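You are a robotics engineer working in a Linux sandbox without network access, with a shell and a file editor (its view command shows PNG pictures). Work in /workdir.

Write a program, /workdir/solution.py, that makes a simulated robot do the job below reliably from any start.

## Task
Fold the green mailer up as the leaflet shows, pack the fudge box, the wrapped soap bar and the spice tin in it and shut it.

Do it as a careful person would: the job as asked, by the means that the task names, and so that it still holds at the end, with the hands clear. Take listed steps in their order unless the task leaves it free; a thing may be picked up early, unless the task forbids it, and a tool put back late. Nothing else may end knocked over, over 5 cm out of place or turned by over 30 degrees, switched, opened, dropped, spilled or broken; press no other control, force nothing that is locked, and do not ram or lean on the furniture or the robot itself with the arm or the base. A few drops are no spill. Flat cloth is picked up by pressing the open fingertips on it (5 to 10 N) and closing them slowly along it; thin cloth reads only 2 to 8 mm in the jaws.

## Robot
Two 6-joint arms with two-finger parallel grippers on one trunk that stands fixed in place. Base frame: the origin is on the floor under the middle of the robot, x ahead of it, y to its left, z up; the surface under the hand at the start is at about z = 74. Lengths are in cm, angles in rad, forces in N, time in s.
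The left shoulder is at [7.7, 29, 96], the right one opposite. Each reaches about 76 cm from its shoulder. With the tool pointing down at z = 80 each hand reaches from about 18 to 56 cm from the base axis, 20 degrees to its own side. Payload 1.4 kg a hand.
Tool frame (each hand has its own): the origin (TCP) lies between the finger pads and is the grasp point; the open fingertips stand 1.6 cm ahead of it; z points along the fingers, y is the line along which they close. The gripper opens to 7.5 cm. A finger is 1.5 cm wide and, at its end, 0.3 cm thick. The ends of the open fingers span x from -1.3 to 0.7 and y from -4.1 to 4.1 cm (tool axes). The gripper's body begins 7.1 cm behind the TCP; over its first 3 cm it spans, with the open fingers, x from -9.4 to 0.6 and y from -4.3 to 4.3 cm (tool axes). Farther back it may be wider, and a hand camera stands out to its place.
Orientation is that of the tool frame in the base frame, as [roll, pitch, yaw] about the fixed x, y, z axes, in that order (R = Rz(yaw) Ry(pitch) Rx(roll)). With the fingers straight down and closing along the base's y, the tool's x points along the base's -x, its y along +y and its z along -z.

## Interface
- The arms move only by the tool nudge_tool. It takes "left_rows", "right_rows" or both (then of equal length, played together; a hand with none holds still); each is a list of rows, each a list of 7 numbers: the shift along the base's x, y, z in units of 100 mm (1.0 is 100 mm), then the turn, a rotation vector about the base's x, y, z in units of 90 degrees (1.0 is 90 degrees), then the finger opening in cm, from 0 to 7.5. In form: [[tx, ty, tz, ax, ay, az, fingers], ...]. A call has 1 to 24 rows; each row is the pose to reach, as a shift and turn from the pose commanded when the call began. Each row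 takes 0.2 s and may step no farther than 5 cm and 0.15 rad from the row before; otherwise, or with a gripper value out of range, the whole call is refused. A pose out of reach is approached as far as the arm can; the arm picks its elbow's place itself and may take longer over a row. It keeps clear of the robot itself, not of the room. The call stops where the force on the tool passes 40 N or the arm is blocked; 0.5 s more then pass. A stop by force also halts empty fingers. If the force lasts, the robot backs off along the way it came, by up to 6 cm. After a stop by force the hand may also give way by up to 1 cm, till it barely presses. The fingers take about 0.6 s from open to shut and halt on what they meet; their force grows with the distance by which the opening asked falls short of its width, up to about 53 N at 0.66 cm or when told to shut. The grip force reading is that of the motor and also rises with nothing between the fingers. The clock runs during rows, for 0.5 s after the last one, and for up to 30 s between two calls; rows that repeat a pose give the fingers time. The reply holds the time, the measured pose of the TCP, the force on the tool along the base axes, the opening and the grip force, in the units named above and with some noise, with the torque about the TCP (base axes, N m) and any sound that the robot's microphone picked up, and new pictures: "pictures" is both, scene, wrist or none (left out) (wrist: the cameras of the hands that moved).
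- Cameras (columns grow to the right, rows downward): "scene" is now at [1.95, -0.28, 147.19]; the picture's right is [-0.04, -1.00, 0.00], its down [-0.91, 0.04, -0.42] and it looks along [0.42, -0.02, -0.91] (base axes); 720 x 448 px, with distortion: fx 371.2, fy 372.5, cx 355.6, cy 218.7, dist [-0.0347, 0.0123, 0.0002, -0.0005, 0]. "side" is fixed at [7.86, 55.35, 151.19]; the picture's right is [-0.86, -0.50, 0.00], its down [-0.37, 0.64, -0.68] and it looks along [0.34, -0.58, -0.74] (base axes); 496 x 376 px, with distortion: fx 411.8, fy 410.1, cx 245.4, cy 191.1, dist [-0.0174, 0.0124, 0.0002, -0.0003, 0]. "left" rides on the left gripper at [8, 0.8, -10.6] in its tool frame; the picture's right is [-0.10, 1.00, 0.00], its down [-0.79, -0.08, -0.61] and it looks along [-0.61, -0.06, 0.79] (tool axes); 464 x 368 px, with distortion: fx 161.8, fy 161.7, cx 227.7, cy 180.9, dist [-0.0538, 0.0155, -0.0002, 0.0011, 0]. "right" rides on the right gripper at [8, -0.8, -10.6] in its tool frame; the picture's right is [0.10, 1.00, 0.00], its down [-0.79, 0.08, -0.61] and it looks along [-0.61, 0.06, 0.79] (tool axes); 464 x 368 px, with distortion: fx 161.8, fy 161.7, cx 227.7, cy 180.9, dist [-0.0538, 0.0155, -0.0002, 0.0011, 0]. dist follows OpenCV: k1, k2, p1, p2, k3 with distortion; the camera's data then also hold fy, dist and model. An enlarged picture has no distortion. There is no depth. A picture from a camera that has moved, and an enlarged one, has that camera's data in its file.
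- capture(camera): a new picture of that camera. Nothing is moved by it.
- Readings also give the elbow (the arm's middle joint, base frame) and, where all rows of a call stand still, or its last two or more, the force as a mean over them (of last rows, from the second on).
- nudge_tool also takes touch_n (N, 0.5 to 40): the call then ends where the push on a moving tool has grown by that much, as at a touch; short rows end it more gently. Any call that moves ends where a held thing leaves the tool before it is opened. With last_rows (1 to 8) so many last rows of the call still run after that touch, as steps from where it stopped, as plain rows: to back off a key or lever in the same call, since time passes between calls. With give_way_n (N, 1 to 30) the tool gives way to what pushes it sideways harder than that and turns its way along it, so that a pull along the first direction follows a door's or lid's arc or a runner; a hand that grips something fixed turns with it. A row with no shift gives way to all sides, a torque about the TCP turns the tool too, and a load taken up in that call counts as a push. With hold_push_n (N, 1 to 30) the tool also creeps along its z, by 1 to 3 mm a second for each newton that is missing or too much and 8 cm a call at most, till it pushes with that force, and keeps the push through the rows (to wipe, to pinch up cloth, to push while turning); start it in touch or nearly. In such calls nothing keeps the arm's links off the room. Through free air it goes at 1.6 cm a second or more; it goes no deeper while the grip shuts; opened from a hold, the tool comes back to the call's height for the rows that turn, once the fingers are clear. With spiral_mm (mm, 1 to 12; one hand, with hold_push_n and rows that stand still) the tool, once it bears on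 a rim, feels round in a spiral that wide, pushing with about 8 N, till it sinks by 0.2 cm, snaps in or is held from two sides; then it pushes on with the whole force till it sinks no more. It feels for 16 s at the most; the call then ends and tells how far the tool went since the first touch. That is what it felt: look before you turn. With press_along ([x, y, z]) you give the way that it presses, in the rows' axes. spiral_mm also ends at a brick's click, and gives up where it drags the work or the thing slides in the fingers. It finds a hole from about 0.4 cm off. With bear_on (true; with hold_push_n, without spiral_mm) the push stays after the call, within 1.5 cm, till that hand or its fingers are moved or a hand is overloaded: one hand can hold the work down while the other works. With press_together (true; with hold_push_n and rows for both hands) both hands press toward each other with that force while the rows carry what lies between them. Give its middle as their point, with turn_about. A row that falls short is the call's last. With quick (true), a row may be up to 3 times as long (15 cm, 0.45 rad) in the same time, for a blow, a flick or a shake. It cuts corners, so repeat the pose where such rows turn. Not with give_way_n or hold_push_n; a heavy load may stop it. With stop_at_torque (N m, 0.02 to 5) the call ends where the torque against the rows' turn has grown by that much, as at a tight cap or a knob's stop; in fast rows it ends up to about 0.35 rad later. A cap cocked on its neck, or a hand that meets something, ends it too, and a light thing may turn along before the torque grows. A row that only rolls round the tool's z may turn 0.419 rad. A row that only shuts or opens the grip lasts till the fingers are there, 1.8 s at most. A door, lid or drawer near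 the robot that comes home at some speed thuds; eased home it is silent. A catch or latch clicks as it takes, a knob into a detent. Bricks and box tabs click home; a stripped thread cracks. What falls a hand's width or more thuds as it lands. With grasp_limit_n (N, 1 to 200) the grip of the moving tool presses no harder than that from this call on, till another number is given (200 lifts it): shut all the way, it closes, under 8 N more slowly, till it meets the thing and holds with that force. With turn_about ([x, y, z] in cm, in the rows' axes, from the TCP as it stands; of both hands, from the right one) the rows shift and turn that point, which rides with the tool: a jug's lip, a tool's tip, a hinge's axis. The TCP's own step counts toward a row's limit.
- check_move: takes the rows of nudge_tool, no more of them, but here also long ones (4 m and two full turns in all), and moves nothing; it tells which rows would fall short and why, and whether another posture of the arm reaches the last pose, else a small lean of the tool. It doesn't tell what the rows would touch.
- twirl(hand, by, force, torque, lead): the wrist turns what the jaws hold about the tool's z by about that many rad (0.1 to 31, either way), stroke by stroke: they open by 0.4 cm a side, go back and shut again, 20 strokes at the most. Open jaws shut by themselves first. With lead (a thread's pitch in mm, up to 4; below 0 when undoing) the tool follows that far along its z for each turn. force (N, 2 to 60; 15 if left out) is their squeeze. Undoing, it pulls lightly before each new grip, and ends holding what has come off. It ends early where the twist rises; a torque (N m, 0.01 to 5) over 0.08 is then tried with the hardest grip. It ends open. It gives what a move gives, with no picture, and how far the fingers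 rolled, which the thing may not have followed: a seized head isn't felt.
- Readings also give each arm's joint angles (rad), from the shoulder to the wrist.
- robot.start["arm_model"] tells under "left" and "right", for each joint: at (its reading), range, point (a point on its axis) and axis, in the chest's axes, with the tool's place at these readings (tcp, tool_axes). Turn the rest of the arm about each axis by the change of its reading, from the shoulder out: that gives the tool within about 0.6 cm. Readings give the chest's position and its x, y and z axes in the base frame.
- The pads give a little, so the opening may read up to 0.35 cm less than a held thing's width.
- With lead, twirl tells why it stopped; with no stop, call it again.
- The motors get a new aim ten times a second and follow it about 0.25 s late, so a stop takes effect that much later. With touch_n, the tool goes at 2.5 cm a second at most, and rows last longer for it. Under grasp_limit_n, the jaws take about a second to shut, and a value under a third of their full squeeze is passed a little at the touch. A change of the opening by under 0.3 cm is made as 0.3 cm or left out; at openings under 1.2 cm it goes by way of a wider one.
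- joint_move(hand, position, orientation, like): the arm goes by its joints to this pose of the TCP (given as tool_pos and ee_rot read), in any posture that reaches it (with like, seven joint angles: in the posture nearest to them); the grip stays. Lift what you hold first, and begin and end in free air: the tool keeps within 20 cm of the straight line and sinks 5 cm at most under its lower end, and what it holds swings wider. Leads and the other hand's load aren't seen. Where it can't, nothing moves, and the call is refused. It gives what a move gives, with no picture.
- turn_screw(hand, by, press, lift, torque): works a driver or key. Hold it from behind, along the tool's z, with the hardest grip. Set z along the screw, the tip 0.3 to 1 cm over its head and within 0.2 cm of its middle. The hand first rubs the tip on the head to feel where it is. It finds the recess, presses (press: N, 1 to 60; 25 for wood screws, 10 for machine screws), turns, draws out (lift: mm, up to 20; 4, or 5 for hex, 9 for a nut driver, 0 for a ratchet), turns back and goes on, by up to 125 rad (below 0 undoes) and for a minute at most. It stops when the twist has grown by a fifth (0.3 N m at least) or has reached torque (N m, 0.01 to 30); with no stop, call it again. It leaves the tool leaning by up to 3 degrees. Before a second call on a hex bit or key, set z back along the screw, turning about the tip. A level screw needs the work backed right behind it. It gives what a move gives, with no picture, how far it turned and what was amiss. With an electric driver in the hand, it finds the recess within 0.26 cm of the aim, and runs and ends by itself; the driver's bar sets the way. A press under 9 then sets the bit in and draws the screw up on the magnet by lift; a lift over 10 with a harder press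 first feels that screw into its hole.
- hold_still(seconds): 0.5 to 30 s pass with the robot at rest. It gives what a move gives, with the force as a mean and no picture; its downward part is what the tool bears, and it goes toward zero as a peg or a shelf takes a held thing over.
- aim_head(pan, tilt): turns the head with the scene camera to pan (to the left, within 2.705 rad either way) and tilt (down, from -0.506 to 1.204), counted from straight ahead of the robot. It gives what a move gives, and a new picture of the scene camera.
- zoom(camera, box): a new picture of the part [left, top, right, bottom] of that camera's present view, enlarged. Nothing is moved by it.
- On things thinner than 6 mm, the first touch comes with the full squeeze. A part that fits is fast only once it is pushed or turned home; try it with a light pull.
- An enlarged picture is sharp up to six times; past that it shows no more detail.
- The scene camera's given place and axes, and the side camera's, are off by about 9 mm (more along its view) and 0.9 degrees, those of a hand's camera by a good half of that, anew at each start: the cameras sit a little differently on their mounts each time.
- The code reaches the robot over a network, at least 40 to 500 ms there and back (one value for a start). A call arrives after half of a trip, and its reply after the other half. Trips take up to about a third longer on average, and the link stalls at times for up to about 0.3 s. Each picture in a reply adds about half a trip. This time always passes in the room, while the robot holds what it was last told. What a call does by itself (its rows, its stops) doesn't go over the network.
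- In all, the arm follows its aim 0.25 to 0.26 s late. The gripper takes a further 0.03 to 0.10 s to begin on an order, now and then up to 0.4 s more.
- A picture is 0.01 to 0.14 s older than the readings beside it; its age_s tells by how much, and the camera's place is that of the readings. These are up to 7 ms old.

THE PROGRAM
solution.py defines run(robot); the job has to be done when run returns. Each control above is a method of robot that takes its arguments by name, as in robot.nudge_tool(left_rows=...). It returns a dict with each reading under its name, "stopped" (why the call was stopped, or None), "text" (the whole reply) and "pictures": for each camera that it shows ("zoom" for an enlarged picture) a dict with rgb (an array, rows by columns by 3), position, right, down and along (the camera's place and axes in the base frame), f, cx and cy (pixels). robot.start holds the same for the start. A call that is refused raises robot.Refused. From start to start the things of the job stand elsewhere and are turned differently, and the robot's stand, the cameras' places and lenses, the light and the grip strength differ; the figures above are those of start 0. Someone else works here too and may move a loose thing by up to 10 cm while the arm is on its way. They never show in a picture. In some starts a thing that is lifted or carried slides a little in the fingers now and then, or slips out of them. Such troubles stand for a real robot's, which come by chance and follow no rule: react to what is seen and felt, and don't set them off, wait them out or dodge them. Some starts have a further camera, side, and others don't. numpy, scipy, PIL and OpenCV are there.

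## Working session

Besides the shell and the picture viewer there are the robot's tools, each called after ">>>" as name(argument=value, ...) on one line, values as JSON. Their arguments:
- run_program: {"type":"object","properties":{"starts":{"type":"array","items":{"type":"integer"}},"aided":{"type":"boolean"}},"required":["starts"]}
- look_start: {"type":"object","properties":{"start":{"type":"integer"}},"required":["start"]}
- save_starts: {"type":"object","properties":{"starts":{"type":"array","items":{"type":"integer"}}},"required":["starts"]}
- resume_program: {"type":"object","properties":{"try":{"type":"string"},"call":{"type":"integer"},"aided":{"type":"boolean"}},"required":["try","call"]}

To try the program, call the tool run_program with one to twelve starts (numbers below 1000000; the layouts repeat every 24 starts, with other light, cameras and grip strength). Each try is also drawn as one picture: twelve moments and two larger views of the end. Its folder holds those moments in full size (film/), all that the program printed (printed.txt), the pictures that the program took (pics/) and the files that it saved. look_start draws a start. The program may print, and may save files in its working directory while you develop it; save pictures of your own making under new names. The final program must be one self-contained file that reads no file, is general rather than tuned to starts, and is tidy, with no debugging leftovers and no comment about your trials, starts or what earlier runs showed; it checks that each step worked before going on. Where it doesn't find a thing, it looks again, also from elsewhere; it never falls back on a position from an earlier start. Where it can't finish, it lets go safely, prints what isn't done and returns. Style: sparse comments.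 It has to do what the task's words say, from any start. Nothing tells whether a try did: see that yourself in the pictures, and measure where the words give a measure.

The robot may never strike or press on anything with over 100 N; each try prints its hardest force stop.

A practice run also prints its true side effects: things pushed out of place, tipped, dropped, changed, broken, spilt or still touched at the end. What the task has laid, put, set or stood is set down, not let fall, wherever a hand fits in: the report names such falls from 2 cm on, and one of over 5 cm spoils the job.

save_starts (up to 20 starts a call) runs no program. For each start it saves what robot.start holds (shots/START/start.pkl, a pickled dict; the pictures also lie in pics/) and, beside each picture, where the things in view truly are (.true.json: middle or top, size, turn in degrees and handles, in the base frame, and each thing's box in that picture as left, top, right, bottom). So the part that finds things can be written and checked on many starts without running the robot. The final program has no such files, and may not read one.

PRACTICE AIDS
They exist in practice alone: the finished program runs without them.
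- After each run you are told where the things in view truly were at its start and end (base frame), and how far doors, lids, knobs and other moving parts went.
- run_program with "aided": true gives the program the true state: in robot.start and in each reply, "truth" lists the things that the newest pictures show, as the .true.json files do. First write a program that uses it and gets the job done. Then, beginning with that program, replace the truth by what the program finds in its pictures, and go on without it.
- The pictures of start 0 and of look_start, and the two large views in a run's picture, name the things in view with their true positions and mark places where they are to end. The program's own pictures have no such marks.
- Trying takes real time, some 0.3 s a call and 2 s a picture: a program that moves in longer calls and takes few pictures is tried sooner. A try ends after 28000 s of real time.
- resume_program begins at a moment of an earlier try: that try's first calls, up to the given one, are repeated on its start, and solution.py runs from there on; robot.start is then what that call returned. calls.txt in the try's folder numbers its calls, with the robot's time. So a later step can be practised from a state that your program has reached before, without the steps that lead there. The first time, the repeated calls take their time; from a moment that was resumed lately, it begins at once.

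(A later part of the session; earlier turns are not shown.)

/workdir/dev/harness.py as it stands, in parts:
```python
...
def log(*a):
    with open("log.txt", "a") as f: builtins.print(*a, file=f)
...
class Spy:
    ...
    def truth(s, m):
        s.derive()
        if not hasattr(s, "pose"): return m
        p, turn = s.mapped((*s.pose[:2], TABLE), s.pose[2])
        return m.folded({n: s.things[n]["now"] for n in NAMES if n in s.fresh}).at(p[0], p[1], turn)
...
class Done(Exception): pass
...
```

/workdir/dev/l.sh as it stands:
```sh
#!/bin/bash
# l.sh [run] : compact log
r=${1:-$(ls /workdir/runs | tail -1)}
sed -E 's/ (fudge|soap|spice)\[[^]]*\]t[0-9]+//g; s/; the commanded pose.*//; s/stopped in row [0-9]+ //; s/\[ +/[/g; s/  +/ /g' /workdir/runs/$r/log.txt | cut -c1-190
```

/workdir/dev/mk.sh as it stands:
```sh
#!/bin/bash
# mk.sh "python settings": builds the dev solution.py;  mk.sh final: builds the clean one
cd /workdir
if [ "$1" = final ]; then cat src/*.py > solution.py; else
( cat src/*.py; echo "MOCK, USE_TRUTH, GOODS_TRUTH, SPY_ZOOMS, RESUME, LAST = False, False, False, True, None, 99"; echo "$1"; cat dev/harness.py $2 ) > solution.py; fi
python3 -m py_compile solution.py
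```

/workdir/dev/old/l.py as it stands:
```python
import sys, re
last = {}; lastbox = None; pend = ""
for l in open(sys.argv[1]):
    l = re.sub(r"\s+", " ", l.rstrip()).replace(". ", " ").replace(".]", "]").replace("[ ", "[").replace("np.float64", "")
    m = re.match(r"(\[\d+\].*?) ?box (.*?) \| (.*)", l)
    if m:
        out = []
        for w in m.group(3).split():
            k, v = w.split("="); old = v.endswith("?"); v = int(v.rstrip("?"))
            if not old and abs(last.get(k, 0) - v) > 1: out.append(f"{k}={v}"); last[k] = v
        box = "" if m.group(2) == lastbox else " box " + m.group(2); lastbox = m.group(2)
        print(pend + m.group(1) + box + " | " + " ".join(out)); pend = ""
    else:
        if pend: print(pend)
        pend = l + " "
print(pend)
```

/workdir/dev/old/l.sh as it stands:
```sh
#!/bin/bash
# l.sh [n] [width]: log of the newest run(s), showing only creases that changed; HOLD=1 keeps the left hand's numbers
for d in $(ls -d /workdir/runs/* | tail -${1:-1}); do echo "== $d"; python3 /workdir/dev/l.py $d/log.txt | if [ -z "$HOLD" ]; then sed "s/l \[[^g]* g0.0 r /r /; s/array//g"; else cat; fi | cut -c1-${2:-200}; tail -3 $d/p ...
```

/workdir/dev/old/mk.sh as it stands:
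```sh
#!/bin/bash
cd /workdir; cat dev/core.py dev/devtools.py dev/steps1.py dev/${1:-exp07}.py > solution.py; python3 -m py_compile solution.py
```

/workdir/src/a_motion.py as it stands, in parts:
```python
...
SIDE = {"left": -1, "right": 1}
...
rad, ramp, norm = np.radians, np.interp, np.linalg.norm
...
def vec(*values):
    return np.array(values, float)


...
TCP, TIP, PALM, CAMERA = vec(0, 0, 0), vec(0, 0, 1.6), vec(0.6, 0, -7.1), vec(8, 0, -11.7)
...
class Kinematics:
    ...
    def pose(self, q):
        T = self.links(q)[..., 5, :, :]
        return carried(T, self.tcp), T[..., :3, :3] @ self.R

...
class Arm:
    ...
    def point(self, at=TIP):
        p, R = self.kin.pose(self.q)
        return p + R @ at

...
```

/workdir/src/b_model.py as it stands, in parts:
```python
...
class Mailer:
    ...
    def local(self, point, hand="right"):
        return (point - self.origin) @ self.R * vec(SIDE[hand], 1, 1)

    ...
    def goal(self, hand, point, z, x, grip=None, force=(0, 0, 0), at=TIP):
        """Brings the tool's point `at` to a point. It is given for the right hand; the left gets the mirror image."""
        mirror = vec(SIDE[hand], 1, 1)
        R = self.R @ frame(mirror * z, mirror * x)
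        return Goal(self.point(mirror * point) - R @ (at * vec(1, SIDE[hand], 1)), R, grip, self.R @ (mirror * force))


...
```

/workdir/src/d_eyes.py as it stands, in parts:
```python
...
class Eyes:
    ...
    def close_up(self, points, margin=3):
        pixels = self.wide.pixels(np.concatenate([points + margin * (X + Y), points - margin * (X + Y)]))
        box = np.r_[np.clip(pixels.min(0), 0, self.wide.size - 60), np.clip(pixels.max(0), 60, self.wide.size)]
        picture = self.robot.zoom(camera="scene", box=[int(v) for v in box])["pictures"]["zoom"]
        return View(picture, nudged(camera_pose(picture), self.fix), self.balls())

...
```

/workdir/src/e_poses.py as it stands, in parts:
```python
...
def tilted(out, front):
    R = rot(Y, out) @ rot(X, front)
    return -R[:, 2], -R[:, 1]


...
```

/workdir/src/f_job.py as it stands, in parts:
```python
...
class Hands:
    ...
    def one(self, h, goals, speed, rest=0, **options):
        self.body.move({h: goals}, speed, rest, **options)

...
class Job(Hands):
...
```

```bash
cd /workdir
cat dev/x1.py; grep -n "^ *36[3-9]\|^ *37[0-2]" runs/091_start3/calls.txt | cut -c1-150; ls runs/091_start3/*.pkl
```

```text
def fine(job, h, tag):
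    T = job.body.robot.things; a = job.body.arm[h]; g = lambda n: T[n]["now"] if n in T else np.nan
    O, t, i = g(h + " outer"), g(h + " top"), g(h + " inner")
    u = 9.8 + 6.13 * np.cos(rad(O)) + 0.64 * np.cos(rad(O + t)) + 6.3 * np.cos(rad(O + t + i)); z = 0.15 + 6.13 * np.sin(rad(O)) + 0.64 * np.sin(rad(O + t)) + 6.3 * np.sin(rad(O + t + i))
    R = a.kin.pose(a.q)[1]
    log(f"FINE {tag}: O{O:.1f} T{t:.1f} I{i:.1f} tab u{u:.2f} z{z:.2f} f{g('front'):.1f} b{g('back'):.1f} g{a.width:.2f} F{job.body.robot.last[h + '_gripper_force']} palm{job.m.local(a.point(PALM), h)} tip{job.m.local(a.point(), h)} roll{np.degrees(np.arcsin(R[2, 1])):.0f} fz{job.body.robot.last[h + '_wrist_force'][2]}", "CLICK" * ("click" in job.body.heard))
_note = Spy.note
def note(s, r, name):
    _note(s, r, name)
    if "left_gripper_force" in r: s.last = r
Spy.note = note
def seat(self, h):
    arm = self.body.arm[h]; arm.contact = PALM
    self.eyes.close_up(self.m.point(vec((SIDE[h] * 6, -7, 0), (SIDE[h] * 14, 7, 8))), 2)
    for z, grip, press, out, u, limit in PLAN:
        arm.grip = grip
        self.one(h, [self.m.goal(h, vec(u, PV, z), *tilted(out, TILT), grip, -press * Z, PALM)], 1, 5, grasp_limit_n=limit); fine(self, h, (z, grip, press, out, u, limit))
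        if "click" in self.body.heard: break
    raise Done()
Job.seat = seat
363:363 573.9 s nudge_tool
364:364 575.5 s nudge_tool
365:365 576.9 s nudge_tool
366:366 580.9 s nudge_tool
367:367 581.7 s joint_move
368:368 582.9 s nudge_tool
369:369 584.9 s nudge_tool
370:370 586.7 s nudge_tool
371:371 588.8 s nudge_tool
372:372 590.4 s nudge_tool
runs/091_start3/ck1.pkl
runs/091_start3/ck11.pkl
runs/091_start3/ck11_407.pkl
runs/091_start3/ck11_479.pkl
runs/091_start3/ck12.pkl
runs/091_start3/ck13.pkl
runs/091_start3/ck14.pkl
runs/091_start3/ck15.pkl
runs/091_start3/ck16.pkl
runs/091_start3/ck16_668.pkl
runs/091_start3/ck17.pkl
runs/091_start3/ck18.pkl
runs/091_start3/ck19.pkl
runs/091_start3/ck2.pkl
runs/091_start3/ck20.pkl
runs/091_start3/ck2_130.pkl
runs/091_start3/ck3.pkl
runs/091_start3/ck4.pkl
runs/091_start3/ck5.pkl
runs/091_start3/ck6.pkl
runs/091_start3/ck7.pkl
runs/091_start3/ck8.pkl
runs/091_start3/ck9.pkl
runs/091_start3/views.pkl
```

```bash
cd /workdir; cat > dev/x1.py <<'EOF'

def fine(job, h, tag):
    T = job.body.robot.things; a = job.body.arm[h]; g = lambda n: T[n]["now"] if n in T else np.nan
    O, t, i = g(h + " outer"), g(h + " top"), g(h + " inner")
    u = 9.8 + 6.13 * np.cos(rad(O)) + 0.64 * np.cos(rad(O + t)) + 6.2 * np.cos(rad(O + t + i))
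    R = a.kin.pose(a.q)[1]; m = job.body.robot.truth(job.m); L = m.R.T @ R
    log(f"F {tag} O{O:.1f} T{t:.1f} tab{u:.2f} f{g('front'):.0f} b{g('back'):.0f} g{a.width:.2f} F{job.body.robot.last[h + '_gripper_force']:.0f} palm{m.local(a.point(PALM), h)} tip{m.local(a.point(), h)} lean{np.degrees(np.arcsin(R[2, 1])):.1f} fz{job.body.robot.last[h + '_wrist_force'][2]:.0f}", "CLICK" * ("click" in job.body.heard))
_note = Spy.note
def note(s, r, name):
    _note(s, r, name)
    if "left_gripper_force" in r: s.last = r
Spy.note = note
def seat(self, h):
    arm = self.body.arm[h]; arm.contact, arm.grip = PALM, GRIP
    self.eyes.close_up(self.m.point(vec((SIDE[h] * 6, -7, 0), (SIDE[h] * 14, 7, 8))), 2)
    def ridge(z, press, inward=0): return self.m.goal(h, vec(9.4 - inward * SHIFT, PV, z), *tilted(-inward, TILT), GRIP, -press * Z, PALM)
    self.one(h, [ridge(7, 0)], 1, 2); fine(self, h, "up")
    for press, inward in PLAN:
        self.one(h, [ridge(6.5, press, inward)], 1, 4, grasp_limit_n=LIMIT); fine(self, h, (press, inward))
    raise Done()
Job.seat = seat
EOF
dev/mk.sh "USE_TRUTH=True; RESUME=('091_start3',11); GRIP=1.5; LIMIT=16; PV=-3.9; TILT=56; SHIFT=0.05; PLAN=[(10,0),(14,0)]+[(14,a) for a in (3,5,7,9,11,9,7,5,3)]+[(20,a) for a in (3,5,7,9,11,9,7,5,3)]+[(26,a) for a in (3,7,11,7,3)]" dev/x1.py
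```

```text
(no output)
```

>>> resume_program(try="091_start3", call=336, aided=true)

```text
start 3: the program ran to its end; ended at 629 s after 61 calls; force stops 0; side effects: gift box right side is still touched; gift box right roll is still touched; picture: runs/092_start3/film.png
truly, at the start (base frame, cm): green mailer middle [43.2, 7.7, 74.1], turned -143.0 degrees; fudge box middle [34.5, -30.1, 75.0], turned -93.0 degrees; green mailer inside top [43.5, 7.3, 74.3], turned -143.0 degrees; wrapped soap bar middle [48.0, -29.6, 75.0], turned -69.0 degrees; spice tin middle [43.6, 34.1, 75.0], turned -87.0 degrees; green mailer front wall middle [38.0, 14.6, 74.1], turned to 0.0 degrees (shut 90.0, open 0.0); green mailer right inner wall middle [27.6, -4.2, 74.1], turned to 0.0 degrees (shut 90.0, open 0.0); green mailer right back ear middle [38.9, -6.4, 74.1], turned to 0.0 degrees (shut 90.0, open 0.0); green mailer right wall top middle [30.3, -2.2, 74.1], turned to 0.0 degrees (shut 90.0, open 0.0); green mailer right outer wall middle [33.0, -0.1, 74.1], turned to -0.0 degrees (shut 90.0, open 0.0); green mailer right front ear middle [28.5, 7.3, 74.1], turned to -0.0 degrees (shut 90.0, open 0.0); green mailer left front ear middle [47.6, 21.7, 74.1], turned to -0.0 degrees (shut 90.0, open 0.0); green mailer right lid wing middle [45.0, -12.7, 74.1], turned to 0.0 degrees (shut 90.0, open 0.0); green mailer left outer wall middle [53.5, 15.4, 74.1], turned to -0.0 degrees (shut 90.0, open 0.0); green mailer left wall top middle [56.2, 17.5, 74.1], turned to 0.0 degrees (shut 90.0, open 0.0); green mailer back wall middle [48.5, 0.7, 74.1], turned to -0.0 degrees (shut 90.0, open 0.0)
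truly, at the end (base frame, cm): green mailer middle [38.9, -0.7, 74.2], turned -93.0 degrees; fudge box middle [34.5, -30.1, 75.0], turned -93.0 degrees; green mailer inside top [39.3, -0.8, 74.4], turned -93.0 degrees; wrapped soap bar middle [48.0, -29.6, 75.0], turned -69.0 degrees; spice tin middle [43.6, 34.1, 75.0], turned -87.0 degrees; green mailer right back ear middle [41.7, -10.5, 77.3], turned to 89.5 degrees (shut 90.0, open 0.0); green mailer right inner wall middle [38.3, -9.8, 77.5], turned to 107.8 degrees (shut 90.0, open 0.0); green mailer right outer wall middle [38.3, -10.6, 77.2], turned to 89.8 degrees (shut 90.0, open 0.0); green mailer right wall top middle [38.3, -10.3, 80.4], turned to 70.1 degrees (shut 90.0, open 0.0); green mailer right front ear middle [35.0, -10.1, 77.2], turned to 89.5 degrees (shut 90.0, open 0.0); green mailer right lid wing middle [45.1, -12.2, 85.7], turned to -1.4 degrees (shut 90.0, open 0.0); green mailer back wall middle [44.8, -1.1, 77.3], turned to 84.7 degrees (shut 90.0, open 0.0); green mailer front wall middle [33.1, -0.4, 77.3], turned to 87.3 degrees (shut 90.0, open 0.0); green mailer lid middle [45.6, -1.2, 85.8], turned to -1.0 degrees (shut 90.0, open 0.0); green mailer left back ear middle [42.8, 8.7, 77.5], turned to 85.1 degrees (shut 90.0, open 0.0); green mailer tuck flap middle [46.6, -1.4, 93.9], turned to -0.8 degrees (shut 90.0, open 0.0)
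truly, parts that move: green mailer front wall turns from 90 (shut) to 0 (open) degrees: 0 at the start, 0 to 160.4 on the way, 87.3 at the end; green mailer right inner wall turns from 90 (shut) to 0 (open) degrees: 0 at the start, 0 to 136.1 on the way, 107.8 at the end; green mailer right back ear turns from 90 (shut) to 0 (open) degrees: 0 at the start, -23.4 to 156.8 on the way, 89.5 at the end; green mailer right wall top turns from 90 (shut) to 0 (open) degrees: 0 at the start, -1.8 to 71.5 on the way, 70.1 at the end; green mailer right outer wall turns from 90 (shut) to 0 (open) degrees: -0 at the start, -26.7 to 96.9 on the way, 89.8 at the end; green mailer right front ear turns from 90 (shut) to 0 (open) degrees: -0 at the start, -74.5 to 172 on the way, 89.5 at the end; green mailer left front ear turns from 90 (shut) to 0 (open) degrees: -0 at the start, -74.5 to 172 on the way, 90 at the end; green mailer right lid wing turns from 90 (shut) to 0 (open) degrees: 0 at the start, -2.6 to 0.7 on the way, -1.4 at the end
until here
steps 11 t 629
```

```bash
cd /workdir; dev/l.sh | grep -a "^F \|LOOK\|PRINT"
```

```text
LOOK[342] (38.5,-0.8,-6) front=69 back=63 LO=43 LI=25 LFE=92 LBE=85 LW=17 RO=42? RI=26? RFE=92 RBE=83
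F up O90.4 T46.5 tab8.37 f88 b91 g1.45 F2 palm[9.2 -4.3 7.3] tip[9.1 3.2 2.9] lean0.2 fz3 
F (10, 0) O89.8 T67.0 tab8.49 f88 b86 g1.45 F1 palm[9.2 -4.3 6.9] tip[9.3 3.3 2.7] lean-0.6 fz16 
F (14, 0) O89.4 T71.5 tab8.54 f88 b86 g1.42 F0 palm[9.2 -4.5 6.8] tip[9.4 3.2 2.6] lean-0.6 fz18 
F (14, 3) O90.4 T69.9 tab8.53 f88 b86 g1.52 F5 palm[9. -4.5 6.8] tip[9.4 3.1 2.6] lean-3.9 fz21 
F (14, 5) O90.5 T69.8 tab8.54 f88 b86 g1.58 F9 palm[8.9 -4.5 6.8] tip[9.4 3.2 2.5] lean-5.7 fz20 
F (14, 7) O90.5 T69.7 tab8.56 f88 b86 g1.68 F12 palm[8.8 -4.5 6.8] tip[9.4 3.2 2.5] lean-6.9 fz18 
F (14, 9) O90.5 T69.5 tab8.57 f88 b86 g1.75 F16 palm[8.6 -4.5 6.8] tip[9.5 3.1 2.5] lean-8.5 fz18 
F (14, 11) O90.5 T69.4 tab8.61 f88 b86 g1.82 F19 palm[8.5 -4.5 6.7] tip[9.4 3.1 2.5] lean-9.8 fz20 
F (14, 9) O90.4 T68.7 tab8.92 f88 b86 g1.58 F8 palm[8.7 -4.5 6.8] tip[9.6 3.1 2.6] lean-8.7 fz16 
F (14, 7) O90.0 T69.3 tab8.93 f88 b85 g1.45 F1 palm[8.9 -4.3 6.8] tip[9.6 3.3 2.6] lean-5.7 fz19 
F (14, 5) O89.8 T70.1 tab8.93 f87 b85 g1.45 F2 palm[9. -4.3 6.8] tip[9.5 3.3 2.6] lean-4.2 fz20 
F (14, 3) O89.7 T70.0 tab8.92 f87 b85 g1.42 F1 palm[8.9 -4.3 6.8] tip[9.4 3.3 2.7] lean-2.0 fz18 
F (20, 3) O89.7 T70.1 tab8.92 f87 b85 g1.42 F0 palm[9. -4.5 6.7] tip[9.5 3.1 2.5] lean-2.2 fz20 
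F (20, 5) O90.0 T69.5 tab8.91 f87 b85 g1.49 F3 palm[8.9 -4.5 6.7] tip[9.6 3.1 2.4] lean-6.1 fz24 
F (20, 7) O90.4 T69.0 tab8.92 f87 b85 g1.55 F6 palm[8.8 -4.5 6.5] tip[9.7 3. 2.2] lean-8.5 fz27 
F (20, 9) O90.5 T68.9 tab8.93 f87 b85 g1.65 F12 palm[8.7 -4.5 6.5] tip[9.7 3.1 2.3] lean-10.1 fz27 
F (20, 11) O90.5 T68.8 tab8.94 f87 b85 g1.75 F16 palm[8.6 -4.4 6.6] tip[9.7 3.1 2.4] lean-11.7 fz26 
F (20, 9) O90.4 T68.8 tab8.95 f87 b85 g1.49 F4 palm[8.7 -4.4 6.6] tip[9.6 3.2 2.4] lean-7.6 fz23 
F (20, 7) O90.4 T68.9 tab8.96 f87 b85 g1.45 F2 palm[8.9 -4.6 6.6] tip[9.7 3. 2.4] lean-6.8 fz22 
F (20, 5) O89.8 T70.0 tab8.96 f87 b85 g1.45 F1 palm[9. -4.6 6.6] tip[9.7 3.1 2.4] lean-4.8 fz21 
F (20, 3) O89.7 T70.0 tab8.95 f87 b85 g1.42 F0 palm[9.1 -4.6 6.6] tip[9.6 3.1 2.4] lean-2.4 fz21 
F (26, 3) O89.7 T70.2 tab8.96 f87 b85 g1.42 F0 palm[9.1 -4.6 6.5] tip[9.6 3. 2.2] lean-2.5 fz26 
F (26, 7) O90.4 T69.0 tab8.95 f87 b85 g1.55 F6 palm[8.9 -4.6 6.2] tip[9.8 2.9 1.8] lean-9.0 fz31 
F (26, 11) O90.5 T68.9 tab8.97 f87 b85 g1.72 F15 palm[8.7 -4.5 6.2] tip[9.8 3. 1.9] lean-12.1 fz30 
F (26, 7) O89.8 T70.1 tab8.97 f87 b85 g1.45 F2 palm[9.1 -4.8 6.2] tip[10. 2.7 1.9] lean-6.5 fz28 
F (26, 3) O89.8 T70.1 tab8.97 f87 b85 g1.42 F1 palm[9.2 -4.8 6.3] tip[9.9 2.8 2. ] lean-3.5 fz27 
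PRINT until here
PRINT steps 11 t 629
```

```bash
cd /workdir; wc -l src/*.py; cat dev/mk.sh; ls dev
```

```text
  327 src/a_motion.py
  157 src/b_model.py
  235 src/c_vision.py
   95 src/d_eyes.py
  176 src/e_poses.py
  610 src/f_job.py
 1600 total
#!/bin/bash
# mk.sh "python settings": builds the dev solution.py;  mk.sh final: builds the clean one
cd /workdir
if [ "$1" = final ]; then cat src/*.py > solution.py; else
( cat src/*.py; echo "MOCK, USE_TRUTH, GOODS_TRUTH, SPY_ZOOMS, RESUME, LAST = False, False, False, True, None, 99"; echo "$1"; cat dev/harness.py $2 ) > solution.py; fi
python3 -m py_compile solution.py
c1.py
c2.py
c3.py
c4.py
core.py
devtools.py
harness.py
l.sh
mk.sh
mock.py
mont.py
old
plan.py
rect.py
steps1.py
t10.py
t6.py
t7.py
t8.py
t9.py
x1.py
```

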